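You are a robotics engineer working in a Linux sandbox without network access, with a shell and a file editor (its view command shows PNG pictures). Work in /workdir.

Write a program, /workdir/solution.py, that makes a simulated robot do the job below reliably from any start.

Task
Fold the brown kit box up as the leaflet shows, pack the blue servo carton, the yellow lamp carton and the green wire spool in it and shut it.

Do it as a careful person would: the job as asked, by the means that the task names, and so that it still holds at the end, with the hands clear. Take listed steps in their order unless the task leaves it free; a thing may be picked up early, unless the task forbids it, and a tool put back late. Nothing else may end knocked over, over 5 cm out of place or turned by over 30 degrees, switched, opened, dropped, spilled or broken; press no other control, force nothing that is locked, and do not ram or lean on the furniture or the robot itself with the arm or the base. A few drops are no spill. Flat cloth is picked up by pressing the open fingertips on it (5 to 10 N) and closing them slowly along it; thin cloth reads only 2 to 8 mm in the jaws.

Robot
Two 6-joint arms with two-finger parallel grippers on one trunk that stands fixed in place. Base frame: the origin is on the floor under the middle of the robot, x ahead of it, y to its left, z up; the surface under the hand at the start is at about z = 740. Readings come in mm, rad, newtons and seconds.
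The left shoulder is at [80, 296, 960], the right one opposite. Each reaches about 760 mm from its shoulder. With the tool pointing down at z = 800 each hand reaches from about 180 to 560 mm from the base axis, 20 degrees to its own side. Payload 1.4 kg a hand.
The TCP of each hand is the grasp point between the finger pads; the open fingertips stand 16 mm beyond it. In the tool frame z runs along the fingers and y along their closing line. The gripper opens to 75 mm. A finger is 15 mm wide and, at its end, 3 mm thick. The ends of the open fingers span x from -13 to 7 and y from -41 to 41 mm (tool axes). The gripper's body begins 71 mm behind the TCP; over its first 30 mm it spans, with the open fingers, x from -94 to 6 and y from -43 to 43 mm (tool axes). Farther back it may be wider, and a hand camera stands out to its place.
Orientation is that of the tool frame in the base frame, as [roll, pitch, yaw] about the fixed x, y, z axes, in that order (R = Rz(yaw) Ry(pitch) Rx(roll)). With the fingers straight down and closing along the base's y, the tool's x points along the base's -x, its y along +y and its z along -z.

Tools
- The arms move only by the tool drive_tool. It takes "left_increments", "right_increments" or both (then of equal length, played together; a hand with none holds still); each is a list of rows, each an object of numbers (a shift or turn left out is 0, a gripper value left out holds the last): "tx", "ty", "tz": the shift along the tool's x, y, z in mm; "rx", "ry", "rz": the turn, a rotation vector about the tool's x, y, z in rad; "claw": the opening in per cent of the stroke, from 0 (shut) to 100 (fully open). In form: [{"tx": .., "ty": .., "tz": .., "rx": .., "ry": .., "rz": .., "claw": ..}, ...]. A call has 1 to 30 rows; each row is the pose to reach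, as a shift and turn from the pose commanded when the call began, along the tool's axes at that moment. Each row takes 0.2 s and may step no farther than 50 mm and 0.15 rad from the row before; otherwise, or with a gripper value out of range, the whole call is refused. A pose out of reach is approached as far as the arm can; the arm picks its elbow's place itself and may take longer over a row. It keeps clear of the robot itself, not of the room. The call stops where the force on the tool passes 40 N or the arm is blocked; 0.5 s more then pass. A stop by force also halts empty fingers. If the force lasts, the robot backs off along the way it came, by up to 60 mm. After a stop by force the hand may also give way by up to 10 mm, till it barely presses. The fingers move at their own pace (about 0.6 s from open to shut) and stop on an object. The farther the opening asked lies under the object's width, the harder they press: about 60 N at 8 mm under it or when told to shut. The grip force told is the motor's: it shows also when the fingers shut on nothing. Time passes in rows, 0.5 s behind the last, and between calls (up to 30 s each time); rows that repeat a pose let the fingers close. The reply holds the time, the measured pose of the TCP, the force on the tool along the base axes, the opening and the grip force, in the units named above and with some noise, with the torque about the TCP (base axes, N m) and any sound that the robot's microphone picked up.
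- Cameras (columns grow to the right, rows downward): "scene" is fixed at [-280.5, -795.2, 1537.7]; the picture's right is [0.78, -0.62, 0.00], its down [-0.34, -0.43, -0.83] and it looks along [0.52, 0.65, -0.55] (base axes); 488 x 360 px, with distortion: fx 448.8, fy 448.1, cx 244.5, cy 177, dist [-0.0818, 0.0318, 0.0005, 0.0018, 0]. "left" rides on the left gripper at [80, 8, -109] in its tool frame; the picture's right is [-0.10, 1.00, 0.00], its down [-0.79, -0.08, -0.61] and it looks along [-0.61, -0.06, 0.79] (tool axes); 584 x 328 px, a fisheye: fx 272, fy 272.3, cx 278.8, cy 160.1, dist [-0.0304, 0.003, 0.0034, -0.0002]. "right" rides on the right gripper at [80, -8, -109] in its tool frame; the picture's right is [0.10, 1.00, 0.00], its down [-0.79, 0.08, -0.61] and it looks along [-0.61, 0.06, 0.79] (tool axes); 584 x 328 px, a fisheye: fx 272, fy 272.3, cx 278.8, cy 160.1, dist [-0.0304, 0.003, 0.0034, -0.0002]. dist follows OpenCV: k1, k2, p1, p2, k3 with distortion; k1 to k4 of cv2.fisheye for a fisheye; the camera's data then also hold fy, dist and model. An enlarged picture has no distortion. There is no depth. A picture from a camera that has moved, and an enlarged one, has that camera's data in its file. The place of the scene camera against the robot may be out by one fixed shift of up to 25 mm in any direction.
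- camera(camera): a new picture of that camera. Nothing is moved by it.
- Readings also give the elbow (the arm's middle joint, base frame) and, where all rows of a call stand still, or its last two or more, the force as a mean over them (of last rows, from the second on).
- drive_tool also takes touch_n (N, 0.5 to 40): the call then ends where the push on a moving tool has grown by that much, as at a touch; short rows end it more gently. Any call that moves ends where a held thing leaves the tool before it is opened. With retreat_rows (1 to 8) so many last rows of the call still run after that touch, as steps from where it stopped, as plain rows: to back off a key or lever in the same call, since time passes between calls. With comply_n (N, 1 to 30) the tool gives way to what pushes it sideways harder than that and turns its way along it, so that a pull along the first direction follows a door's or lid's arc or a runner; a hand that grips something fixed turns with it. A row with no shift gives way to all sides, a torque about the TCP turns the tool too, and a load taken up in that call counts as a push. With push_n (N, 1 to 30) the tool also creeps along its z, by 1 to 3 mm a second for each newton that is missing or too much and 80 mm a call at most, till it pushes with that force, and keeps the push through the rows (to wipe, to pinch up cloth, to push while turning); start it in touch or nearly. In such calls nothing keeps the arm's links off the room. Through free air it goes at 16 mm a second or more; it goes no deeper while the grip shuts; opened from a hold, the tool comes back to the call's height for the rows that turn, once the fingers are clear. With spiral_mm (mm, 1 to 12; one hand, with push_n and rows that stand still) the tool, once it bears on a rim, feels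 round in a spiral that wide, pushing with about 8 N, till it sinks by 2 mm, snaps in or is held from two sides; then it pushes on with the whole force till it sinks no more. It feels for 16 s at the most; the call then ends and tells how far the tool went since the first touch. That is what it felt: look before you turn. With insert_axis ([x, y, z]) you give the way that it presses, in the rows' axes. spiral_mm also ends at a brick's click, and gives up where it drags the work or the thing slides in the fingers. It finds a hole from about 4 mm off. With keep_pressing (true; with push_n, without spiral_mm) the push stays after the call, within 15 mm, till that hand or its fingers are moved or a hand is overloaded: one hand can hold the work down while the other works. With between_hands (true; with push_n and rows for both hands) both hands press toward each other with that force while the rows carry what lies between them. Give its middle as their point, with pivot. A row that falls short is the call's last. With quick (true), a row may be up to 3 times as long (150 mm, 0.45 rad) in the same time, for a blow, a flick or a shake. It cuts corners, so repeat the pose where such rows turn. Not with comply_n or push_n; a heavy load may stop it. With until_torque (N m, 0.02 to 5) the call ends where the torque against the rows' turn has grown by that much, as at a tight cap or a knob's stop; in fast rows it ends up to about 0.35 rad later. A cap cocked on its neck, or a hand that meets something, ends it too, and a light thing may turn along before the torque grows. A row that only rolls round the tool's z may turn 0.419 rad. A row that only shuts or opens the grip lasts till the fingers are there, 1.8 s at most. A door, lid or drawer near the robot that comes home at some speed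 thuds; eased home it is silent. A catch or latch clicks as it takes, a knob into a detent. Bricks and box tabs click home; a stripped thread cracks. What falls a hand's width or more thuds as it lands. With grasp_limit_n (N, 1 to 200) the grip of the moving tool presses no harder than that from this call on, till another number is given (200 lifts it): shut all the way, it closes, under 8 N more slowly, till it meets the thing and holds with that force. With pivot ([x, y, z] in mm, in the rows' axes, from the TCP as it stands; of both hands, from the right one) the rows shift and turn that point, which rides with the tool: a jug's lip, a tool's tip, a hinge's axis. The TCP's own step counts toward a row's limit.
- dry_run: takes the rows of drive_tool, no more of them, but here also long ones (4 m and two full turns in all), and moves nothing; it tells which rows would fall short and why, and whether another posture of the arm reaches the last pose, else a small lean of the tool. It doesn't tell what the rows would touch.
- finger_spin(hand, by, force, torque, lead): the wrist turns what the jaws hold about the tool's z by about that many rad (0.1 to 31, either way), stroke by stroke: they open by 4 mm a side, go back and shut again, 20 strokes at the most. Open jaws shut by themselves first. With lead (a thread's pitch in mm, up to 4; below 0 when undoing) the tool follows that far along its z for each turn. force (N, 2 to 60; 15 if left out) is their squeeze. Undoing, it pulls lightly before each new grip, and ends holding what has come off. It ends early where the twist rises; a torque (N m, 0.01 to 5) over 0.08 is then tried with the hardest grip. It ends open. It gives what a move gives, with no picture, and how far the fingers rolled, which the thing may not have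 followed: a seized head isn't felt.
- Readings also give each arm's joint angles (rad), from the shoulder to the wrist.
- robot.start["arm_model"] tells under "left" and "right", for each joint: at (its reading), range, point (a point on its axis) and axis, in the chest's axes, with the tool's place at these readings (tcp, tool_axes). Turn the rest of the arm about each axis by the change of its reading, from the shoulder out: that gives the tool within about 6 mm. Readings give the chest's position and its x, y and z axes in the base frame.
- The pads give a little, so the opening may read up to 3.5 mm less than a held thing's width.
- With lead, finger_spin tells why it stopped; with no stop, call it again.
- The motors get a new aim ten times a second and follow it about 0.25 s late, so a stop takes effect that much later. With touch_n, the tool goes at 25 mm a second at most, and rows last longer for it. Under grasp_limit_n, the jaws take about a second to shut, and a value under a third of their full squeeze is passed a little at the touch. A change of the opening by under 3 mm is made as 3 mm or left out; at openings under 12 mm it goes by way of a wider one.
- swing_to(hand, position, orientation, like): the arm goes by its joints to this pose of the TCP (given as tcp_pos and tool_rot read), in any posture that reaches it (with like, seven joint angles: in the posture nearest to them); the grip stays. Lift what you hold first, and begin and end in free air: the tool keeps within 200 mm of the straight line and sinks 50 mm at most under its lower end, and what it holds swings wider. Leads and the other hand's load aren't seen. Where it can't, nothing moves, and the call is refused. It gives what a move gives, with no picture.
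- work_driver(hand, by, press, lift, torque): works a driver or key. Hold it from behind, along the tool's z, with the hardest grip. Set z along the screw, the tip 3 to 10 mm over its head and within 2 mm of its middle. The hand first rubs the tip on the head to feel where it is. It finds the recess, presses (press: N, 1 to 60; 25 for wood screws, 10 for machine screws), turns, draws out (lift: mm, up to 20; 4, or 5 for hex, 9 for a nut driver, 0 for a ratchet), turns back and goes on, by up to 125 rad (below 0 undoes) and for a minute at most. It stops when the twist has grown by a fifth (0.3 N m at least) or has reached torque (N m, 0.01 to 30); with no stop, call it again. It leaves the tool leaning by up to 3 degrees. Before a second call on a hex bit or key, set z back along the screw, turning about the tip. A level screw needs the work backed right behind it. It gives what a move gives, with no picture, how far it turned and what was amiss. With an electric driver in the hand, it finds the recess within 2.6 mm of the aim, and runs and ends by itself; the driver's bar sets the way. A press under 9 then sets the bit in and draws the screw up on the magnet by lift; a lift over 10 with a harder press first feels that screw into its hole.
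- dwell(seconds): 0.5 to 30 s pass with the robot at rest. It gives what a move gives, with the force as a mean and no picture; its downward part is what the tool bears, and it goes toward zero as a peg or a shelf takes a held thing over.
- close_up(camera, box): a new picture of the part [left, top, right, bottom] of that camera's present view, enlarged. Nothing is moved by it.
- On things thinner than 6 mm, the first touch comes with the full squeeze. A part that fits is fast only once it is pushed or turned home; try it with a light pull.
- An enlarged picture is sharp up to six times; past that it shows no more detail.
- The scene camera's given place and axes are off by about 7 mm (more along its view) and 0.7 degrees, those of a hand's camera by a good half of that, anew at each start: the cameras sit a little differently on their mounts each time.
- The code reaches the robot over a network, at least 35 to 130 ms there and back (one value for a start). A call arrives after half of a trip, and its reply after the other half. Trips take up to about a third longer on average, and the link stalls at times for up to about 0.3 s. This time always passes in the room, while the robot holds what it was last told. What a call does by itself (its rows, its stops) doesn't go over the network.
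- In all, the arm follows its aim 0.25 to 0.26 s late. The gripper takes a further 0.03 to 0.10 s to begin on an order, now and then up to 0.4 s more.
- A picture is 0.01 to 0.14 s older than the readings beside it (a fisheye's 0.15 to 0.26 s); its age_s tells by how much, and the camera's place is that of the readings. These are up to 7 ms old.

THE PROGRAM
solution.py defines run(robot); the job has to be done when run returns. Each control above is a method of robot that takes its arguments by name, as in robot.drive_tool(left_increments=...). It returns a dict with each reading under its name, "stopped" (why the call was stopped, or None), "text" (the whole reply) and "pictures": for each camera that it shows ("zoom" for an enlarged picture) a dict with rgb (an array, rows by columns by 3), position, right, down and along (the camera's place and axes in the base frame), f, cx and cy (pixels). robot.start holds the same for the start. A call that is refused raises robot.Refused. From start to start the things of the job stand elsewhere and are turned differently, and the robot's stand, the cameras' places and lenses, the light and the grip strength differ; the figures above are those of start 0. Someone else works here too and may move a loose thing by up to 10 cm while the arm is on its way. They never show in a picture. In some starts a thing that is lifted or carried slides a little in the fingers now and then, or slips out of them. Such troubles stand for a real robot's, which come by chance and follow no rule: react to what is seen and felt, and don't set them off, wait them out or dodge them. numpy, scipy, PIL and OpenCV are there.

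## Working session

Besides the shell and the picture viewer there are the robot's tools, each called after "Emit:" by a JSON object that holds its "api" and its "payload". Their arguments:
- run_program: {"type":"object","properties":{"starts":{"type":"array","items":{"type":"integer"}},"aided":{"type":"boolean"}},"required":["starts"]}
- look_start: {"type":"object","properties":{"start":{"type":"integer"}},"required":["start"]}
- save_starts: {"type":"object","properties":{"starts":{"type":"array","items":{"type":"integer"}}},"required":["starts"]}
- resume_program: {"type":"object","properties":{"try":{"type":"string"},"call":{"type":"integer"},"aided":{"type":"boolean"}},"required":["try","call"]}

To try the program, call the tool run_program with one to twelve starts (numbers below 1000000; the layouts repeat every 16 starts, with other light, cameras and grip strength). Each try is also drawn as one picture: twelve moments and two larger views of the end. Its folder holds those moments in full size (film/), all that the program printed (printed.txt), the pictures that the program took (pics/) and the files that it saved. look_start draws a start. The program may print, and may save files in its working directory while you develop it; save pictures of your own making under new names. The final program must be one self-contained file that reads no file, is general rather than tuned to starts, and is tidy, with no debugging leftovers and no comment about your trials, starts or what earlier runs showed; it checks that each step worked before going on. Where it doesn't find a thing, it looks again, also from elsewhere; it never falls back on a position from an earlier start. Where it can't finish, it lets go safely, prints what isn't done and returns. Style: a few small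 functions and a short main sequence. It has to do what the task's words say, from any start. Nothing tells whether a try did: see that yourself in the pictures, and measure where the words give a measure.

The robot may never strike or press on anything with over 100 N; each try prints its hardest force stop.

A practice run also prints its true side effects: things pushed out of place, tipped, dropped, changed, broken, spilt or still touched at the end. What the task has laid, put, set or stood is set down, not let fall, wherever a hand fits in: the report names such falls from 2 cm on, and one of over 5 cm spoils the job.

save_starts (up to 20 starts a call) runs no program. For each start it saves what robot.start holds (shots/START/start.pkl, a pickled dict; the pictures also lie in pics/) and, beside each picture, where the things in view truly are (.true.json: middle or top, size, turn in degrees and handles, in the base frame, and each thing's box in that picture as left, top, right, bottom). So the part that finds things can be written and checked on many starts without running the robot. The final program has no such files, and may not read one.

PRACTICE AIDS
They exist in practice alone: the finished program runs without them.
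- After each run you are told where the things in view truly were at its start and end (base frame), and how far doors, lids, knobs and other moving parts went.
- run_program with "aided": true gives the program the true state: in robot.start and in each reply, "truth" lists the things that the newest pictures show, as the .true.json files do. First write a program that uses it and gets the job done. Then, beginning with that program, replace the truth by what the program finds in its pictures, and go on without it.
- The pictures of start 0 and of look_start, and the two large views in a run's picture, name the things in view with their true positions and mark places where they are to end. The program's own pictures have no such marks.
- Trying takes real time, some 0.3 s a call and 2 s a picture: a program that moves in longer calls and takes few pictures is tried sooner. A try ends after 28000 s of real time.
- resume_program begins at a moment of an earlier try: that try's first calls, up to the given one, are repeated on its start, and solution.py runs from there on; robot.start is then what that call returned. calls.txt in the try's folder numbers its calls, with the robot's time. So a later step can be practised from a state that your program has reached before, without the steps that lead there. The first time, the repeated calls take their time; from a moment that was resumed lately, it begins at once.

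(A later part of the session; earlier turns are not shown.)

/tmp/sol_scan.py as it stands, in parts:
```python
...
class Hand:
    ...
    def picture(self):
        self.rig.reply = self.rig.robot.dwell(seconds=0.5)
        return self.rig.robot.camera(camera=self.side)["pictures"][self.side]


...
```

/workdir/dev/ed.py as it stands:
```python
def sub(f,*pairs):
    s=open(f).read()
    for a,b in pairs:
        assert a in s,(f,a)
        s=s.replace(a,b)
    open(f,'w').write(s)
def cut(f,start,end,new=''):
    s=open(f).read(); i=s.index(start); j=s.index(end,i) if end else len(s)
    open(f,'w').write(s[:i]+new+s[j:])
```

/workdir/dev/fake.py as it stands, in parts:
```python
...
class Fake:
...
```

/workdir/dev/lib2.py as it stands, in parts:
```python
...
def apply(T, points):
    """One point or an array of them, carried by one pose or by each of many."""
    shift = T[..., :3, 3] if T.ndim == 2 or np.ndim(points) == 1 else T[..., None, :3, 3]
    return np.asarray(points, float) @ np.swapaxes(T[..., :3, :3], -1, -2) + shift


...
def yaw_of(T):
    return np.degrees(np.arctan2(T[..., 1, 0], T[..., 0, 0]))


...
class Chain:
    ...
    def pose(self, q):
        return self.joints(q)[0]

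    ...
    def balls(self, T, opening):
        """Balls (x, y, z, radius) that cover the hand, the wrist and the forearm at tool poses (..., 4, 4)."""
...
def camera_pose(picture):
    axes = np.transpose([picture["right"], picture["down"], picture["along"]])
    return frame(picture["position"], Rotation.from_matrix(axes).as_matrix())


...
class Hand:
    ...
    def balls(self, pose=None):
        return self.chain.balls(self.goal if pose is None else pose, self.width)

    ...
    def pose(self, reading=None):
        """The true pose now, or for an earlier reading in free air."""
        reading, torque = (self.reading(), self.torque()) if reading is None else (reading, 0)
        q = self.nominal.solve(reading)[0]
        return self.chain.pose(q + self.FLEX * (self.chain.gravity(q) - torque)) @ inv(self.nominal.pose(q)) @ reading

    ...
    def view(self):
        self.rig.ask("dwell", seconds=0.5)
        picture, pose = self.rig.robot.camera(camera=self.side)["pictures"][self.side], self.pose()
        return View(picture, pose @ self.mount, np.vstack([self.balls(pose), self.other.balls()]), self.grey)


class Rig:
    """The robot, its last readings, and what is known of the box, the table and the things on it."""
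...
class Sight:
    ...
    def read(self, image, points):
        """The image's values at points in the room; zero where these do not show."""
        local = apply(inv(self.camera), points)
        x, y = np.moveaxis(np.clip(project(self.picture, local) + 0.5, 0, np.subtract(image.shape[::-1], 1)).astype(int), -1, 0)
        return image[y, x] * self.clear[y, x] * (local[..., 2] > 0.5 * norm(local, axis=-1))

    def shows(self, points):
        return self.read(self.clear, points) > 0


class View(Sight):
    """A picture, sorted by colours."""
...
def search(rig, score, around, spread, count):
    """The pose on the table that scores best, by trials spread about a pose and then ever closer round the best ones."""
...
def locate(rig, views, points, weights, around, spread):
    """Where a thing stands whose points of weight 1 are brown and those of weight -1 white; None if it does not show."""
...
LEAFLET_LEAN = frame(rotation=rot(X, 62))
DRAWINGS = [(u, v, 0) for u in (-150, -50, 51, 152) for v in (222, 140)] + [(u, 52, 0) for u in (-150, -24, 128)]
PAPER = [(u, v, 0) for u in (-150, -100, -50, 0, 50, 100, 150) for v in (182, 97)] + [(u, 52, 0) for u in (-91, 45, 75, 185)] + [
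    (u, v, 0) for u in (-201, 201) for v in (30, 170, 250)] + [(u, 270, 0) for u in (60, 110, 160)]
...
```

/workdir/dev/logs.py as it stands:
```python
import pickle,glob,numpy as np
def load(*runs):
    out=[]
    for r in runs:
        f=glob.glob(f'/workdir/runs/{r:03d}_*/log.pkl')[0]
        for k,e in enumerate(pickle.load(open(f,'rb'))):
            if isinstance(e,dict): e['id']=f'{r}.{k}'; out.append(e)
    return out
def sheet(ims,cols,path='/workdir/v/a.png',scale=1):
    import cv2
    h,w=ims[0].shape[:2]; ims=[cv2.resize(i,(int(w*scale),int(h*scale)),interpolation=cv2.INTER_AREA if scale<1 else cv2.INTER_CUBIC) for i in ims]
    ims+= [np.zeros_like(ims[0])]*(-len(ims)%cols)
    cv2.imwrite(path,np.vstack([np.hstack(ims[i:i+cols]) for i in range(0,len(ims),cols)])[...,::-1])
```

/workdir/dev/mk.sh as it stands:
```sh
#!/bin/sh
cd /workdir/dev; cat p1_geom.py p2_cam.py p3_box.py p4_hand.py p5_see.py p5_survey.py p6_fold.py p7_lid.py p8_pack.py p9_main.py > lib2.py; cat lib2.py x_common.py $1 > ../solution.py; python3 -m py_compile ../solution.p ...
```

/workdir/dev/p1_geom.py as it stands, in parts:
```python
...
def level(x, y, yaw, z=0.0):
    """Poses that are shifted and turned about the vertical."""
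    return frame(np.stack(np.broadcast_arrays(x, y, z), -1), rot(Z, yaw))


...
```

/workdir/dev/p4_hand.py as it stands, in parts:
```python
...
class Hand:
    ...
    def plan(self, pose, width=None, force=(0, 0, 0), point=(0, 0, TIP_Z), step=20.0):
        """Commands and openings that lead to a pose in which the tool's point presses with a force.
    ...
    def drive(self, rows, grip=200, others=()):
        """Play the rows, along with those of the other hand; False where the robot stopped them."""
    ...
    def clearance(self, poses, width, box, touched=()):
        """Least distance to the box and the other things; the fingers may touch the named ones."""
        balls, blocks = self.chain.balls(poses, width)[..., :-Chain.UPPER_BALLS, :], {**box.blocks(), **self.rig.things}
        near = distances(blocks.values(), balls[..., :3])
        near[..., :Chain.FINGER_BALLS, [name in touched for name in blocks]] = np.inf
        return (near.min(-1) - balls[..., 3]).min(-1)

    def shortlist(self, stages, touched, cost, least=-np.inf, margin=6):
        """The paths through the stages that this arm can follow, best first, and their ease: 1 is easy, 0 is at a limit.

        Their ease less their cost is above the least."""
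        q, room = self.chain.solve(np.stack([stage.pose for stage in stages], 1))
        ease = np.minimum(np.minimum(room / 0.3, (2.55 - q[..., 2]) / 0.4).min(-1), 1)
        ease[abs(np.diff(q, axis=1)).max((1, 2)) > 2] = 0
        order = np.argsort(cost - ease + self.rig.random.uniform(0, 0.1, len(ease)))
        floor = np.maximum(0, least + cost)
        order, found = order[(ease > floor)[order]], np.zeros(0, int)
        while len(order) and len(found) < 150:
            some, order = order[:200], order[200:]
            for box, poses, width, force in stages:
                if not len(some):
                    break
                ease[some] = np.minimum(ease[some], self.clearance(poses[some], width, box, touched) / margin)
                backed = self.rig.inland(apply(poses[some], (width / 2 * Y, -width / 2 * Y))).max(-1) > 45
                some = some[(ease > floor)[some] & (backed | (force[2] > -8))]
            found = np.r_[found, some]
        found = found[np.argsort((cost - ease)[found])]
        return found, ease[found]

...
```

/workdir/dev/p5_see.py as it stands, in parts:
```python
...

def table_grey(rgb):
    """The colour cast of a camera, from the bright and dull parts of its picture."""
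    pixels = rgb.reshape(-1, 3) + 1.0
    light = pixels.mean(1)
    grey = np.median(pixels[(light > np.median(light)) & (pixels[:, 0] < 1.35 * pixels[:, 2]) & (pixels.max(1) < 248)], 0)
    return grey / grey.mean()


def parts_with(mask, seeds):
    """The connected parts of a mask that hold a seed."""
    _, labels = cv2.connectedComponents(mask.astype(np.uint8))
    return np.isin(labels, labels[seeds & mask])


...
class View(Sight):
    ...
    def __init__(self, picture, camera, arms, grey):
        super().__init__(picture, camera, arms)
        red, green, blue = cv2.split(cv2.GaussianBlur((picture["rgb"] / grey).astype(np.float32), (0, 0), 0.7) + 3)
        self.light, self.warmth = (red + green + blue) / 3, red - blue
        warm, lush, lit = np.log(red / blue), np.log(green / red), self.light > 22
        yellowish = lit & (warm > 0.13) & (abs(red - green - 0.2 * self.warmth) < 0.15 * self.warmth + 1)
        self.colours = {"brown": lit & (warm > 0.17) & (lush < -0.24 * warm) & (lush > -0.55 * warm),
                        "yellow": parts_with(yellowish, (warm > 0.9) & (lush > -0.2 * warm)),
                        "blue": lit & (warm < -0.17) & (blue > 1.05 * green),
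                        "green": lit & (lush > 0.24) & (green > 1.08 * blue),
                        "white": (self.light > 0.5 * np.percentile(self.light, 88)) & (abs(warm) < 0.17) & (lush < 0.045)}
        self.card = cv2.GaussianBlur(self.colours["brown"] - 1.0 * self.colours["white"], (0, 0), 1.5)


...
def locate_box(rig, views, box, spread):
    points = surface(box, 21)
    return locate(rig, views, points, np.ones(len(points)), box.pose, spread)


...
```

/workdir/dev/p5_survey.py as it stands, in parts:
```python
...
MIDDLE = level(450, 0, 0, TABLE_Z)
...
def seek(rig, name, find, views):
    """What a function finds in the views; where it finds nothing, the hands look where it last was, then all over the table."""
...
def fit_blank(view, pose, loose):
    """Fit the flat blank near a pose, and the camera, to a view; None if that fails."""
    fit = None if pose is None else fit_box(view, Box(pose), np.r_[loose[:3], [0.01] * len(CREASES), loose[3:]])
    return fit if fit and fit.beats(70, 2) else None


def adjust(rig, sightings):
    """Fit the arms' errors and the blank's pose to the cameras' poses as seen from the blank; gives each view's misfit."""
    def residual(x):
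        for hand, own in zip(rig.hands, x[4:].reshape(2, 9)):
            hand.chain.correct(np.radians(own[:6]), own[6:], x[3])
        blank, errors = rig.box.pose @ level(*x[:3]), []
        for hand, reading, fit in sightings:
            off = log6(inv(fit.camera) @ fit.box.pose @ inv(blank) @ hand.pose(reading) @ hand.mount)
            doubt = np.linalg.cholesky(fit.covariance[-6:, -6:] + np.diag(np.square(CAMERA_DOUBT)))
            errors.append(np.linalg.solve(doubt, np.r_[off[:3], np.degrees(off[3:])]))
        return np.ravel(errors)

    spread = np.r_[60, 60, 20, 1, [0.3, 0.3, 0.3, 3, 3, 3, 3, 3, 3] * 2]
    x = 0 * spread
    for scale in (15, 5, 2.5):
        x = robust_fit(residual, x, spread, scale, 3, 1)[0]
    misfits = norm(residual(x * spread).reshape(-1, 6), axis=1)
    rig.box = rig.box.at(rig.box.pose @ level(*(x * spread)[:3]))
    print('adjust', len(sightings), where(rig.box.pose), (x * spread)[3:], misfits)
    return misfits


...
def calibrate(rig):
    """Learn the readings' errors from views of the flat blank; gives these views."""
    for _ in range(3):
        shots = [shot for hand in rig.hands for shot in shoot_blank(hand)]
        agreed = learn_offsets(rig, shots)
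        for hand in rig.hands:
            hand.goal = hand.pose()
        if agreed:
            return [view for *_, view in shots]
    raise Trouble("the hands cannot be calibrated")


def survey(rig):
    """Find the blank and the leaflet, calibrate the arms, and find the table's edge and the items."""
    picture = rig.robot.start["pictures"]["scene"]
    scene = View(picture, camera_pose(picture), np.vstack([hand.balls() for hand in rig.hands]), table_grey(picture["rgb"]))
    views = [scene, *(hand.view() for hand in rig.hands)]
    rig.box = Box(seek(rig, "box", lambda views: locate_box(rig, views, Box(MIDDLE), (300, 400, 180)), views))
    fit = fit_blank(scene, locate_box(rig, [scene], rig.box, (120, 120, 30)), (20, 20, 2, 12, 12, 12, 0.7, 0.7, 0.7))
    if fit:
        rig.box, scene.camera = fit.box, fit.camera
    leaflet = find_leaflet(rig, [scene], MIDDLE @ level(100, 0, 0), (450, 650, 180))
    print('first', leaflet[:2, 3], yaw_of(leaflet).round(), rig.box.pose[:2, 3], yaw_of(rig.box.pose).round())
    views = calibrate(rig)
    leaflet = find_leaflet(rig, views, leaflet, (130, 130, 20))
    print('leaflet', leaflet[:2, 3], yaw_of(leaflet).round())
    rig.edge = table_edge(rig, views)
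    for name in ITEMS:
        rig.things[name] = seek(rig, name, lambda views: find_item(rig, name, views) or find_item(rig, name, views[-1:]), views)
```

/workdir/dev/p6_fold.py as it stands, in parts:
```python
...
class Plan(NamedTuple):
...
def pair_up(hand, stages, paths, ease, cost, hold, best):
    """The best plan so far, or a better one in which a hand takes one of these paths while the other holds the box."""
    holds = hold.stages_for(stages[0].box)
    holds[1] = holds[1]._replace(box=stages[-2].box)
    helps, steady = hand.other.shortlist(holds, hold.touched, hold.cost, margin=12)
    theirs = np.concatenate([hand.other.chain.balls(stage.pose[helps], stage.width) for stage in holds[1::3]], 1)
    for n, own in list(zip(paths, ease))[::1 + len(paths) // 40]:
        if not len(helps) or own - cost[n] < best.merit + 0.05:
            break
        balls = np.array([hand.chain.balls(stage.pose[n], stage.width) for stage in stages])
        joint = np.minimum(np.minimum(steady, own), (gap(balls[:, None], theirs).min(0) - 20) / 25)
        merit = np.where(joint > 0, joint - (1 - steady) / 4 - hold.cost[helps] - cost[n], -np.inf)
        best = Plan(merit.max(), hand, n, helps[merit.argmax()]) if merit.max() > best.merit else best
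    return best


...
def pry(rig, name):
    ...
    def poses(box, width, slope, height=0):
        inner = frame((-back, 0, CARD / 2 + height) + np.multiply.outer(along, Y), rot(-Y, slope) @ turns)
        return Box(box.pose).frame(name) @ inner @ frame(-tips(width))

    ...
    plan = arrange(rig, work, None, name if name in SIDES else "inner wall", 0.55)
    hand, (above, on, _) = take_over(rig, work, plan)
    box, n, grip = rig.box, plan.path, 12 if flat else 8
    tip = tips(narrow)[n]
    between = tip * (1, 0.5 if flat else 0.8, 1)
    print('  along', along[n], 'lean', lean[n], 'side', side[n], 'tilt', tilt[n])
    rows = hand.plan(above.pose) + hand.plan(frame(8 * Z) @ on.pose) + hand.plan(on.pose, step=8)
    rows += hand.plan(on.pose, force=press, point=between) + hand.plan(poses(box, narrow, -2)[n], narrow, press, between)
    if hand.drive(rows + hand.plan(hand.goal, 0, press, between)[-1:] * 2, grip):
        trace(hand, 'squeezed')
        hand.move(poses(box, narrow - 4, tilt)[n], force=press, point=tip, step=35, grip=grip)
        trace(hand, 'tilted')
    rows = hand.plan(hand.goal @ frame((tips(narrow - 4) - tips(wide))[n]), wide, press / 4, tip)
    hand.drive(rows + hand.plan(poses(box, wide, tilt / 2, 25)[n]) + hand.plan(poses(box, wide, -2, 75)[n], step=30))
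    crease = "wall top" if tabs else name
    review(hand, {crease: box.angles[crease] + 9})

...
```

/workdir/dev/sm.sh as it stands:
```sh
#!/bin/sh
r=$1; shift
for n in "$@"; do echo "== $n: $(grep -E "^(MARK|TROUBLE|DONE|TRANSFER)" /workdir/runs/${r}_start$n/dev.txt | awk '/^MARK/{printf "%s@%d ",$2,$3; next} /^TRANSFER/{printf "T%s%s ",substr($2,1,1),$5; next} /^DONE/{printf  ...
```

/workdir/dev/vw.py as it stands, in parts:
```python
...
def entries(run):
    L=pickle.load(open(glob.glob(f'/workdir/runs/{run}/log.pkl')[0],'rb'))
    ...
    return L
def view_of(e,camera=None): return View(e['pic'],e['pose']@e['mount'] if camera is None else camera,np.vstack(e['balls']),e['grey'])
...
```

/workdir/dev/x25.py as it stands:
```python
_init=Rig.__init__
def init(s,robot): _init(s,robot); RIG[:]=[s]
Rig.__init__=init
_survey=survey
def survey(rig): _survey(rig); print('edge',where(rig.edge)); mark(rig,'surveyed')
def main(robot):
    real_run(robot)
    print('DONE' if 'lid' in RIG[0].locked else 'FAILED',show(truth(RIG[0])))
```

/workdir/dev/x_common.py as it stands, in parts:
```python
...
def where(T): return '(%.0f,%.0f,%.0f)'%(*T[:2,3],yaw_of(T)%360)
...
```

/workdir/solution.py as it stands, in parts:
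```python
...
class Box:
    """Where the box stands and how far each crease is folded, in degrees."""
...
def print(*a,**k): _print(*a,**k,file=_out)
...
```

```bash
cd /workdir/dev; export OMP_NUM_THREADS=1; for f in p4_hand p5_see p5_survey p6_fold p9_main; do cp $f.py old_${f}_077.py; done; cp ../solution.py sol_077.py; head -30 p1_geom.py; cat > e1.py <<'E'
from ed import *
cut('p5_see.py','def table_grey','def parts_with','''def table_grey(rgb):
    """The colour cast of a camera, from those bright parts of its picture that are less warm than card."""
    pixels = rgb.reshape(-1, 3) + 1.0
    pixels = pixels[pixels.mean(1) > np.median(pixels.mean(1))]
    warm = np.log(pixels[:, 0] / pixels[:, 2])
    grey = np.median(pixels[(warm < np.percentile(warm, 20) + 0.25) & (pixels.max(1) < 248)], 0)
    return grey / grey.mean()


''')
sub('p5_see.py',('''        red, green, blue = cv2.split(cv2.GaussianBlur((picture["rgb"] / grey).astype(np.float32), (0, 0), 0.7) + 3)
''','''        rgb = (picture["rgb"] / grey).astype(np.float32)
        glare = (picture["rgb"].max(-1) > 250) & (rgb.min(-1) > 200)
        rgb[glare] = rgb[glare].max(-1, keepdims=True)
        red, green, blue = cv2.split(cv2.GaussianBlur(rgb, (0, 0), 0.7) + 3)
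'''))
sub('p5_survey.py',('''def adjust(rig''','''def find_blank(rig, views):
    """The flat blank, whichever way round its edges fit the last views better; None if they fit none."""
    rough = locate_box(rig, views, Box(MIDDLE), (300, 400, 180))
    if rough is None:
        return None

    def fits_near(pose):
        fits = [fit_blank(view, locate_box(rig, [view], Box(pose), (80, 80, 25)), (12, 12, 3, 12, 12, 12, 2, 2, 2)) for view in views[-4:]]
        return [fit for fit in fits if fit]

    fits = max(map(fits_near, (rough, rough @ level(0, 138, 180))), key=lambda fits: sum(fit.merit for fit in fits))
    return fits[0].box if fits else None


def adjust(rig'''),
('''        if agreed:
            return [view for *_, view in shots]
''','''        views = [view for *_, view in shots]
        if agreed:
            return views
        rig.box = seek(rig, "box", lambda views: find_blank(rig, views), views)
'''),
('''    rig.box = Box(seek(rig, "box", lambda views: locate_box(rig, views, Box(MIDDLE), (300, 400, 180)), views))
''','''    rig.box = seek(rig, "box", lambda views: find_blank(rig, views), views)
'''))
sub('p4_hand.py',('least=-np.inf, margin=6):','least=-np.inf, spare=0):'),
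('''        Their ease less their cost is above the least."""''','''        Their ease less their cost is above the least, and they pass other things with more than the spare distance."""'''),
('self.clearance(poses[some], width, box, touched) / margin)','(self.clearance(poses[some], width, box, touched) - spare) / 6)'))
sub('p6_fold.py',('hold.cost, margin=12)','hold.cost, spare=5)'),
('''    if hand.drive(rows + hand.plan(hand.goal, 0, press, between)[-1:] * 2, grip):''','''    if hand.drive(rows + hand.plan(hand.goal, 45 * (tabs and not flat), press, between)[-1:] * 2, grip):'''))
E
python3 e1.py; grep -n "margin=" p*.py; ./mk.sh x25.py; cat fake.py | head -60; python3 -c "
import pickle;s=pickle.load(open('/workdir/shots/64/start.pkl','rb'));print(s.keys())"; head -c 600 ../shots/64/pics/000_scene.true.json
```

```text
"""Fold the kit box from its blank, pack the two cartons and the spool, and shut it.

The box is modelled as panels hinged at their creases and is fitted to the hand cameras' pictures after every move.
The flat blank first serves as a target to calibrate the arms. Each move is planned for the hands that reach it best,
the box is slid where none does, and the move is repeated till its result is seen. Units: mm, degrees and N; joints in rad.
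"""
import re
from contextlib import suppress
from copy import copy
from functools import cached_property
from itertools import cycle
from typing import Callable, NamedTuple

import cv2
import numpy as np
from numpy.linalg import inv, norm
from scipy.ndimage import map_coordinates, minimum_filter1d
from scipy.sparse.csgraph import dijkstra
from scipy.spatial import KDTree
from scipy.spatial.transform import Rotation

TABLE_Z = 740.0
X, Y, Z = np.eye(3)
CROSS = np.swapaxes(np.cross(np.eye(3)[:, None], np.eye(3)), 1, 2)


# ---------------------------------------------------------------- rigid frames

def frame(position=(0, 0, 0), rotation=np.eye(3)):
    """One pose, or an array of poses."""
p2_cam.py:33:def inside_picture(picture, pixels, margin=2):
p6_fold.py:91:def passable(rig, places, margin=14):
"""kinematic stand-in for the robot: catches coding errors, refusals and reach problems"""
import sys,pickle,importlib.util,numpy as np
from scipy.spatial.transform import Rotation
spec=importlib.util.spec_from_file_location('sol','/workdir/solution.py'); S=importlib.util.module_from_spec(spec); spec.loader.exec_module(S)
class Fake:
    class Refused(Exception): pass
    def __init__(s,i=2):
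        s.start=pickle.load(open(f'/workdir/shots/{i}/start.pkl','rb')); s.r=dict(s.start); s.r['stopped']=None; s.r['text']=''; s.r.pop('truth',None); s.t=0; s.calls=0
        s.T={h:S.frame(s.r[h+'_tcp_pos'],Rotation.from_euler('xyz',s.r[h+'_tool_rot']).as_matrix()) for h in('left','right')}
        s.chain={h:S.Chain(s.start,h) for h in s.T}
    def rep(s,dt):
        s.t+=dt; s.calls+=1; s.r=dict(s.r,clock=s.t)
        for h,T in s.T.items(): s.r[h+'_tcp_pos']=T[:3,3].tolist(); s.r[h+'_tool_rot']=Rotation.from_matrix(T[:3,:3]).as_euler('xyz').tolist()
        return s.r
    def drive_tool(s,**k):
        for h in s.T:
            rows=k.get(h+'_increments')
            if rows:
                assert 1<=len(rows)<=30; last=np.eye(4); n=len(rows)
                for r in rows:
                    D=S.exp6(np.array([r[a] for a in('tx','ty','tz','rx','ry','rz')])); d=S.log6(np.linalg.inv(last)@D); last=D
                    assert np.linalg.norm(d[:3])<=50 and np.linalg.norm(d[3:])<=.15,d
                    if s.chain[h].solve(s.T[h]@D)[1]<-.02: s.limits=getattr(s,'limits',0)+1
                s.T[h]=s.T[h]@D; s.r[h+'_gripper_width']=r['claw']*.75
        return s.rep(.6+.2*n)
    def swing_to(s,hand,position,orientation): s.T[hand]=S.frame(position,Rotation.from_euler('xyz',orientation).as_matrix()); return s.rep(1.5)
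    def dwell(s,seconds): return s.rep(seconds+.6)
    def camera(s,camera): return s.rep(.1)
    def close_up(s,camera,box): return {'pictures':{'zoom':s.start['pictures'][camera]}}
dict_keys(['stopped', 'text', 'clock', 'left_tcp_pos', 'left_tool_rot', 'left_force', 'left_torque', 'left_gripper_width', 'left_gripper_force', 'left_joint angles', 'left_elbow', 'right_tcp_pos', 'right_tool_rot', 'right_force', 'right_torque', 'right_gripper_width', 'right_gripper_force', 'right_joint angles', 'right_elbow', 'chest position', 'chest axes', 'pictures', 'arm_model'])
{"time_s": 0.0, "things": [{"name": "brown kit box", "centre": [432.0, -23.0, 741.0], "size": [183.0, 163.0, 3.0], "yaw": 163.0, "tilt": 0, "foot_top_z": [740.0, 743.0], "box": [226, 174, 314, 225]}, {"name": "blue servo carton", "centre": [386.0, 299.0, 751.0], "size": [60.0, 42.0, 22.0], "yaw": 152.0, "tilt": 0, "foot_top_z": [740.0, 762.0]}, {"name": "brown kit box inside", "top": [432.0, -25.0, 743.0], "size": [156.0, 126.0], "yaw": 163.0}, {"name": "yellow lamp carton", "centre": [528.0, 266.0, 750.0], "size": [70.0, 36.0, 20.0], "yaw": -165.0, "tilt": 0, "foot_top_z": [740.0, 760.0]}, {"
```

```bash
cd /workdir/dev; export OMP_NUM_THREADS=1; cat > t92.py <<'E'
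from vw import *
import json,os,time
for i in sys.argv[1:]:
    t0=time.time(); r=Fake(int(i)); rig=Rig(r)
    picture=r.start["pictures"]["scene"]
    scene = View(picture, camera_pose(picture), np.vstack([hand.balls() for hand in rig.hands]), table_grey(picture["rgb"]))
    views=[scene,*(h.view() for h in rig.hands)]
    T=json.load(open(f'/workdir/shots/{i}/pics/000_scene.true.json'))['things'][0]
    out=[]
    for seed in range(2):
        b=find_blank(rig,views); out.append('None' if b is None else '%.0f %.0f %.0f'%(*(b.pose[:2,3]-T['centre'][:2]),(yaw_of(b.pose)-T['yaw']+180)%360-180))
    fit = b and fit_blank(scene, locate_box(rig, [scene], b, (120, 120, 30)), (20, 20, 2, 12, 12, 12, 0.7, 0.7, 0.7))
    if fit: scene.camera=fit.camera
    pts, w = apply(LEAFLET_LEAN, DRAWINGS + PAPER), np.r_[[1.0] * len(DRAWINGS), [-len(DRAWINGS) / len(PAPER)] * len(PAPER)]
    lf=locate(rig,[scene],pts,w,MIDDLE @ level(100, 0, 0), (450, 650, 180))
    print(i,out,bool(fit),lf is not None and where(lf),'%.0fs'%(time.time()-t0),flush=True)
E
(python3 t92.py 48 63 64 65 66 67 68 69 70 71 72 73 0 1 2 3 4 5 > a.txt 2>&1 &); python3 t92.py 74 75 76 77 78 79 80 81 6 7 8 9 10 11 12 13 14 15 > b.txt 2>&1; sleep 3; cat a.txt b.txt
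cat > t93.py <<'E'
from vw import *
def old(rgb):
    pixels = rgb.reshape(-1, 3) + 1.0
    light = pixels.mean(1)
    grey = np.median(pixels[(light > np.median(light)) & (pixels[:, 0] < 1.35 * pixels[:, 2]) & (pixels.max(1) < 248)], 0)
    return grey / grey.mean()
R={}
for f in sorted(glob.glob('/workdir/runs/07[4-7]*/pics/000_*.png')+glob.glob('/workdir/shots/*/pics/000_*.png')):
    rgb=cv2.imread(f)[...,::-1]; a,b=old(rgb),table_grey(rgb); R[f]=(np.log(b[0]/b[2])-np.log(a[0]/a[2]),np.log(b[0]/b[2]),(rgb.max(-1)>250).mean())
v=np.array([*R.values()]); np.set_printoptions(precision=3); print(len(R),np.percentile(v,[0,1,5,50,95,99,100],axis=0))
for f in sorted(R,key=lambda f:-abs(R[f][0]))[:8]: print(f,np.round(R[f],2))
E
python3 t93.py
```

```text
48 ['-10 9 0', '-10 9 0'] True (627,-103,263) 7s
63 ['-15 -3 1', '-15 -3 1'] True (636,-89,263) 7s
64 ['13 16 -0', '13 16 -0'] True (654,-92,263) 7s
65 ['2 -1 -0', '2 -1 -0'] True (701,-132,263) 7s
66 ['-9 -3 0', '-9 -2 0'] True (640,-140,263) 7s
67 ['10 1 0', '11 1 0'] True (609,-139,263) 7s
68 ['-4 -19 -1', '-4 -20 -1'] True (430,-361,217) 6s
69 ['15 15 1', '15 15 1'] True (559,-117,265) 7s
70 ['-6 7 1', '-6 7 1'] False (599,-189,257) 7s
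71 ['-20 -5 1', '-20 -5 1'] True (629,-142,263) 7s
72 ['-10 10 1', '-10 10 1'] True (531,-47,268) 7s
73 ['-14 -15 -0', '-12 -14 -0'] True (683,-142,260) 8s
0 ['-14 -3 -3', '-14 -3 -3'] False (643,-109,264) 9s
1 ['-3 11 -1', '-3 11 -1'] True (696,-125,262) 8s
2 ['-6 17 0', '-6 17 0'] True (644,-116,264) 8s
3 ['-6 -10 -1', '-6 -10 -1'] True (591,-144,261) 8s
4 ['-1 6 -0', '-1 6 -0'] True (436,-316,213) 8s
5 ['3 -6 -0', '3 -6 -0'] True (550,-141,263) 7s
74 ['-10 -3 -0', '-10 -3 -0'] True (636,-134,263) 7s
75 ['13 -6 0', '13 -7 0'] True (658,-126,262) 7s
76 ['4 -11 -0', '4 -11 -0'] True (571,-118,269) 7s
77 ['2 -29 1', '2 -29 1'] True (301,-416,219) 6s
78 ['-1 4 -0', '-2 3 -0'] True (656,-51,258) 7s
79 ['-14 -0 1', '-13 -1 1'] True (629,-91,264) 7s
80 ['-22 -19 -4', '-22 -20 -4'] False (639,-102,262) 6s
81 ['12 -14 -0', '12 -14 -0'] True (704,-145,262) 7s
6 ['-0 3 2', '-0 3 2'] False (619,-269,252) 7s
7 ['4 13 1', '4 13 1'] True (653,-121,263) 7s
8 ['-19 3 -2', '-19 3 -2'] False (549,-54,269) 7s
9 ['7 -11 -0', '7 -11 -0'] True (701,-145,262) 7s
10 ['1 -1 -1', '1 -3 -1'] True (647,-135,262) 6s
11 ['-5 7 1', '-5 7 1'] True (644,-110,262) 7s
12 ['5 1 -0', '5 1 -0'] True (568,-111,269) 8s
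13 ['-4 9 0', '-5 9 -0'] False (291,-378,216) 9s
14 ['11 -5 -1', '11 -5 -1'] True (665,-55,257) 9s
15 ['-2 12 -0', '-3 14 -0'] True (643,-73,262) 8s
246 [[-0.098 -0.358  0.   ]
 [-0.01  -0.1    0.   ]
 [-0.006  0.051  0.   ]
 [ 0.     0.124  0.   ]
 [ 0.007  0.209  0.064]
 [ 0.008  0.229  0.136]
 [ 0.009  0.247  0.139]]
/workdir/runs/077_start48/pics/000_right.png [-0.1  -0.18  0.11]
/workdir/shots/48/pics/000_right.png [-0.1  -0.18  0.11]
/workdir/runs/075_start21/pics/000_left.png [-0.01 -0.36  0.05]
/workdir/runs/076_start45/pics/000_left.png [0.01 0.22 0.  ]
/workdir/runs/076_start45/pics/000_right.png [0.01 0.19 0.  ]
/workdir/runs/077_start61/pics/000_left.png [0.01 0.21 0.  ]
/workdir/runs/075_start13/pics/000_left.png [0.01 0.2  0.  ]
/workdir/shots/13/pics/000_left.png [0.01 0.2  0.  ]
```

```bash
cd /workdir/dev; export OMP_NUM_THREADS=1; cat > t94.py <<'E'
from vw import *
import re
ims=[]
for run in ['077_start48','075_start21','077_start61','076_start45','077_start50','077_start58','077_start59','077_start62','076_start33']:
    L=entries(run); txt=open(f'/workdir/runs/{run}/dev.txt').read()
    m=re.search(r'item blue.*\(\[([\d.-]+), ([\d.-]+), ([\d.-]+)\]',txt); c=np.array([*map(float,m.groups())])
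    greys={s:table_grey(cv2.imread(f'/workdir/runs/{run}/pics/000_{s}.png')[...,::-1]) for s in('left','right')}
    mins=[];others=[]
    for e in L[:40]:
        e['grey']=greys[e['side']]; v=view_of(e,e['fit'][2] if e['fit'] else None)
        r,g,b=cv2.split(cv2.GaussianBlur((e['pic']['rgb']/e['grey']).astype(np.float32),(0,0),.7)+3); warm=np.log(r/b)
        n,lab,st,cen=cv2.connectedComponentsWithStats(v.colours['blue'].astype(np.uint8)); px=v.pixels(c)
        for k in range(1,n):
            if st[k,4]>40:
                (mins if v.shows(c) and norm(cen[k]-px)<25 else others).append((round(float(warm[lab==k].min()),2),int(st[k,4])))
        if run=='077_start48' and e['side']=='right' and len(ims)<4:
            im=e['pic']['rgb'].copy(); im[v.colours['blue']]=(255,0,0); im[v.colours['brown']]=(0,120,0); ims.append(im)
    print(run,sorted(mins)[::-1][:5],len(mins),'| others px: weak',sum(a for w,a in others if w>-.6),'strong',sum(a for w,a in others if w<=-.6))
sheet(ims,2,scale=1)
E
python3 t94.py; grep -n "def sheet" -A8 logs.py
```

```text
077_start48 [(-1.17, 326), (-1.22, 1111), (-1.28, 444), (-1.29, 476)] 4 | others px: weak 3978 strong 3083
075_start21 [(-1.15, 446), (-1.17, 390), (-1.19, 244), (-1.22, 544), (-1.25, 545)] 18 | others px: weak 29846 strong 20520
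077_start61 [(-0.46, 81), (-0.49, 101), (-0.61, 163), (-1.24, 383), (-1.25, 1676)] 29 | others px: weak 909 strong 10175
076_start45 [(-1.24, 1847), (-1.24, 428), (-1.26, 692), (-1.29, 1761), (-1.29, 1705)] 20 | others px: weak 125 strong 28268
077_start50 [(-1.13, 326), (-1.16, 449), (-1.17, 372), (-1.2, 355), (-1.21, 746)] 11 | others px: weak 3979 strong 5703
077_start58 [(-0.64, 56), (-1.14, 160), (-1.18, 693), (-1.19, 251), (-1.19, 161)] 13 | others px: weak 3322 strong 2510
077_start59 [(-1.16, 336), (-1.16, 311), (-1.21, 1293), (-1.21, 498), (-1.29, 709)] 14 | others px: weak 2142 strong 5907
077_start62 [(-1.17, 472), (-1.18, 535), (-1.18, 521), (-1.19, 409), (-1.21, 697)] 12 | others px: weak 3545 strong 7532
076_start33 [(-1.2, 444), (-1.25, 427), (-1.26, 641), (-1.3, 456), (-1.31, 776)] 11 | others px: weak 3531 strong 3975
9:def sheet(ims,cols,path='/workdir/v/a.png',scale=1):
10-    import cv2
11-    h,w=ims[0].shape[:2]; ims=[cv2.resize(i,(int(w*scale),int(h*scale)),interpolation=cv2.INTER_AREA if scale<1 else cv2.INTER_CUBIC) for i in ims]
12-    ims+= [np.zeros_like(ims[0])]*(-len(ims)%cols)
13-    cv2.imwrite(path,np.vstack([np.hstack(ims[i:i+cols]) for i in range(0,len(ims),cols)])[...,::-1])
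```

```bash
cd /workdir/dev; export OMP_NUM_THREADS=1; python3 - <<'E'
from ed import *
sub('p5_see.py',('''"blue": lit & (warm < -0.17) & (blue > 1.05 * green),''','''"blue": parts_with(lit & (warm < -0.17) & (blue > 1.05 * green), warm < -0.6),'''))
E
grep -n "def parts_with" -A5 p5_see.py; ./mk.sh x25.py; cat x25.py; (timeout 200 python3 sim.py 7 > a.txt 2>&1 &) ; timeout 200 python3 sim.py 9 > b.txt 2>&1; sleep 5; cat a.txt b.txt
```

```text
14:def parts_with(mask, seeds):
15-    """The connected parts of a mask that hold a seed."""
16-    _, labels = cv2.connectedComponents(mask.astype(np.uint8))
17-    return np.isin(labels, labels[seeds & mask])
18-
19-
_init=Rig.__init__
def init(s,robot): _init(s,robot); RIG[:]=[s]
Rig.__init__=init
_survey=survey
def survey(rig): _survey(rig); print('edge',where(rig.edge)); mark(rig,'surveyed')
def main(robot):
    real_run(robot)
    print('DONE' if 'lid' in RIG[0].locked else 'FAILED',show(truth(RIG[0])))
9  PRrs:0.3l PRrs:0.3l PRrs:0.3l TUrs:-0.2l PUrs:0.3l PRls:-2.2l>[407,-69,158]~:0.9r PRls:0.9r PRls:0.8r PRls:0.9r TUls:0.1r PUls:-0.4r>[404,-73,153]~:-0.0r PUlbe:0.2r PUrfe:0.7l PUrbe:X>[413,-34,203]~:0.7r PUlfe:0.1l PRiw:-1.2r>[400,-40,180]~:0.7l PRiw:0.7l PRiw:0.7l RO:0.0l SE:1.0l PRlf:1.0r PRlf:1.0r PRlf:1.0r RAL:0.4r TWrlw:X>[455,41,51]~~:-0.2l TWllw:X>[432,-37,134]~~:0.2r TWlf:X>[446,-49,106]~:0.3l:X>[410,-20,175]~:0.8r Tb-2.04 Ty-1.42 Tg-0.02 SH:0.8r MARK end t837 cpu63
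```

```bash
cd /workdir; cat dev/a.txt | cut -c1-600; grep -l "lf66" runs/07[4-7]_start*/dev.txt; for f in $(grep -l "RAISE LID" runs/07[67]_start*/dev.txt); do echo $f $(grep -B4 "RAISE LID" $f | grep -o " lf[0-9]*" | tr '\n' ' ') "->" $(grep "MARK raised" $f | grep -o " lf[0-9]*"); done
```

```text
7  PRrs:0.9r PRrs:0.9r PRrs:0.9r TUrs:0.3r PUrs:0.7l PRls:0.9r PRls:0.9r PRls:0.9r TUls:-0.3r PUls:0.1r PUlbe:0.2r PUrfe:0.7l PUrbe:X>[386,-29,202]~:0.2r PUlfe:-0.1l PRiw:0.2r>[400,-40,180]~:0.7l PRiw:0.7l PRiw:0.7l RO:0.2l SE:0.9l PRlf:1.0r PRlf:1.0r PRlf:1.0r RAL:0.4r TWrlw:X>[448,47,45]~~:-0.3l TWllw:X>[433,-48,134]~~:0.0r TWlf:X>[439,-21,104]~:0.3l:X>[410,-20,175]~~:0.8r Tb-1.27 Ty-0.46 Tg-1.21 SH:0.8r MARK end t814 cpu87
runs/074_start17/dev.txt
runs/074_start23/dev.txt
runs/075_start19/dev.txt
runs/075_start20/dev.txt
runs/076_start18/dev.txt
runs/076_start36/dev.txt
runs/076_start39/dev.txt
runs/077_start62/dev.txt
runs/076_start18/dev.txt lf63 lf30 -> lf29 lf
runs/076_start22/dev.txt lf16 lf59 lf27 lf59 -> lf27 lf
runs/076_start25/dev.txt lf68 lf32 lf68 -> lf33 lf
runs/076_start33/dev.txt lf59 lf38 lf59 -> lf34 lf
runs/076_start34/dev.txt lf75 lf36 -> lf33 lf
runs/076_start36/dev.txt lf54 lf32 lf54 -> lf32 lf
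runs/076_start39/dev.txt lf30 lf28 -> lf30 lf
runs/076_start40/dev.txt lf100 lf58 -> lf40 lf
runs/076_start42/dev.txt lf128 lf67 lf110 lf60 -> lf36 lf
runs/076_start43/dev.txt lf28 lf28 -> lf26 lf
runs/076_start45/dev.txt lf72 lf34 lf72 -> lf32 lf
runs/076_start46/dev.txt lf8 lf73 lf33 lf73 -> lf35 lf
runs/077_start50/dev.txt lf89 lf45 -> lf43 lf
runs/077_start51/dev.txt lf65 lf34 -> lf32 lf
runs/077_start53/dev.txt lf57 lf29 lf57 -> lf30 lf
runs/077_start58/dev.txt lf56 lf32 -> lf31 lf
runs/077_start59/dev.txt lf64 lf28 lf64 -> lf27 lf
runs/077_start60/dev.txt lf46 lf33 -> lf32 lf
runs/077_start61/dev.txt lf63 lf33 lf63 -> lf33 lf
runs/077_start62/dev.txt lf12 lf57 lf27 lf57 -> lf26 lf
```

```bash
cd /workdir; for n in 50 51 53 58 59 60 61 62; do echo "== $n"; grep -E "TROUBLE|SAYS|ASTRAY|high" runs/077_start$n/dev.txt | cut -c1-130; done; dev/sm.sh 077 50 51 53 58 59 60 61 62 | cut -c1-900; cat dev/x27.py
```

```text
== 50
  SAYS 136.8 stopped in row 5 (right hand): the force on the tool passed its limit at 40 N (the readings are from after the stop);
  SAYS 379.1 right hand out of reach, approached as far as the arm can: row 3 (row 3: the arm would meet the other arm; short by 1
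  ASTRAY right [14.7 -1.  11.4  1.4  3.   0.3] True
  SAYS 972.7 heard: click, click
  SAYS 1420.7 left hand out of reach, approached as far as the arm can: row 15 (row 15: joint 4 at its end (1 is at the shoulder);
  ASTRAY left [ 2.3  9.8  5.8  6.1  2.2 -4.3] True
== 51
  SAYS 109.4 stopped in row 8 (right hand): the force on the tool passed its limit at 40 N (the readings are from after the stop);
  SAYS 314.5 right hand out of reach, approached as far as the arm can: row 4 (row 4: the arm would meet the other arm; short by 1
  SAYS 315.4 left hand out of reach, approached as far as the arm can: row 1 (row 1: the arm would meet the other arm; short by 14
  ASTRAY right [28.5  3.1 25.  -1.1  5.2  1.8] True
  SAYS 553.7 stopped in row 1 (left hand): the arm was blocked (hand on something outside); the commanded pose is now the measured
  SAYS 562.7 stopped in row 6 (left hand): the arm was blocked (hand on something outside); the commanded pose is now the measured
  ASTRAY left [-0.8  9.3 -3.3 -1.9 -0.1  0.6] True
  SAYS 961.5 heard: click, click
  SAYS 1344.3 left hand out of reach, approached as far as the arm can: row 14 (row 14: joint 4 at its end (1 is at the shoulder);
  ASTRAY left [ 10.4 -11.6  25.1  10.2   0.   -6.5] True
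== 53
  SAYS 1125.0 stopped in row 2 (left hand): the force on the tool passed its limit at 40 N (the readings are from after the stop);
  SAYS 1264.8 heard: click, click
  SAYS 1670.2 left hand out of reach, approached as far as the arm can: row 21 (row 21: joint 4 at its end (1 is at the shoulder);
  ASTRAY left [-4.1 12.4 -4.5  9.9  1.4 -8.3] True
== 58
  SAYS 886.3 stopped in row 1 (left hand): the held thing left the tool; the commanded pose is now the measured one
  SAYS 894.1 heard: click, click
  SAYS 897.5 left hand out of reach, approached as far as the arm can: row 5 (row 5: joint 4 at its end (1 is at the shoulder); sh
  SAYS 1344.5 left hand out of reach, approached as far as the arm can: row 22 (row 22: joint 4 at its end (1 is at the shoulder);
  ASTRAY left [11.5 -8.7 15.4  7.1  0.7 -3.6] True
== 59
  SAYS 830.8 stopped in row 9 (right hand): the arm was blocked; the commanded pose is now the measured one
  SAYS 941.3 heard: click, click
  SAYS 1390.6 left hand out of reach, approached as far as the arm can: row 15 (row 15: joint 4 at its end (1 is at the shoulder);
  ASTRAY left [ 5.5 -1.1  8.3  3.1  1.5 -2. ] True
== 60
  SAYS 311.5 stopped in row 10 (right hand): the force on the tool passed its limit at 40 N (the readings are from after the stop)
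  SAYS 329.8 stopped in row 10 (right hand): the force on the tool passed its limit at 40 N (the readings are from after the stop)
  SAYS 1148.5 heard: click, click
  SAYS 1149.5 stopped in row 3 (left hand): the force on the tool passed its limit at 40 N (the readings are from after the stop);
  SAYS 1652.4 left hand out of reach, approached as far as the arm can: row 21 (row 21: joint 4 at its end (1 is at the shoulder);
  ASTRAY left [ 11.5 -11.   22.9  11.2   2.3  -5. ] True
== 61
  SAYS 610.3 left hand out of reach, approached as far as the arm can: row 11 (row 11: the arm would meet the other arm; short by 
  ASTRAY left [  0.4   7.2 -12.8   0.1  -0.1  -0.2] True
  ASTRAY left [ 3.5 -6.3 -7.5  0.6  0.   0.4] False
  SAYS 905.8 heard: click, click
  SAYS 906.7 stopped in row 2 (left hand): the force on the tool passed its limit at 40 N (the readings are from after the stop); 
  SAYS 1308.1 left hand out of reach, approached as far as the arm can: row 2 (row 2: joint 4 at its end (1 is at the shoulder); s
  ASTRAY left [ 7.8  2.6  5.8  0.4  1.8 -0.8] True
  SAYS 1425.3 left hand out of reach, approached as far as the arm can: row 15 (row 15: joint 4 at its end (1 is at the shoulder);
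  ASTRAY left [-7.4 16.3  1.1  6.6  3.6 -5.9] True
== 62
  SAYS 927.1 heard: click, click
  SAYS 1288.2 left hand out of reach, approached as far as the arm can: row 15 (row 15: joint 4 at its end (1 is at the shoulder);
  ASTRAY left [ 8.4  1.1  7.7  2.4  1.9 -2.4] True
== 50: surveyed@90 sides@404 pried@821 front@1013 raised@1135 wings@1435 Tb-2.07 Ty-0.7 Tg0.32 packed@1560 DONE end@1681 
== 51: surveyed@92 sides@386 pried@871 front@1004 raised@1108 wings@1361 Tb-1.28 Ty-1.39 Ty-1.79 Tg0.56 packed@1525 DONE end@1638 
== 53: surveyed@85 sides@464 pried@1037 pried@1165 front@1318 raised@1451 wings@1684 Tb-1.68 Ty-1.04 Ty-1.32 Tg0.15 packed@1832 DONE end@1900 
== 58: surveyed@92 sides@317 pried@791 front@939 raised@1051 wings@1363 Tb-1.35 Ty-0.31 Tg0.52 packed@1502 DONE end@1569 
== 59: surveyed@90 sides@449 pried@892 front@988 raised@1118 wings@1406 Tb-1.19 Tb-1.57 Ty-1.3 Tg-1.01 packed@1575 DONE end@1646 
== 60: surveyed@86 sides@456 pried@1046 front@1191 raised@1340 wings@1668 Tb-2.13 Ty-0.71 Tg0.54 packed@1815 DONE end@1921 
== 61: surveyed@81 Ty-0.27 Tb-2.45 Tg-3.72 sides@442 pried@798 front@955 raised@1231 wings@1439 Tb-inf Tb-6.07 Tb-inf Tb-2.75 Tb-inf Tb-inf Tb-1.86 Ty-4.43 Ty-3.14 Ty-1.11 Tg0.45 packed@1738 DONE end@1842 
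== 62: surveyed@91 sides@405 pried@789 front@935 raised@1040 wings@1306 Tb-1.0 Ty-7.89 Ty-2.77 Ty-0.86 Tg-0.33 packed@1488 DONE end@1610 
_init=Rig.__init__
def init(s,robot): _init(s,robot); RIG[:]=[s]
Rig.__init__=init
_survey=survey
def survey(rig): _survey(rig); print('edge',where(rig.edge)); mark(rig,'surveyed')
def main(robot):
    real_run(robot)
    print('DONE' if 'lid' in RIG[0].locked else 'FAILED',show(truth(RIG[0])))
_pack=pack; FORCED=[]
def pack(rig,name,fetch):
    if name.startswith('green') and not FORCED and int(abs(rig.robot.start['left_tcp_pos'][1])*10)%5==0:
        FORCED.append(1); print('FORCED turn',turn_toward(rig,(400,-400)))
    _pack(rig,name,fetch)
```

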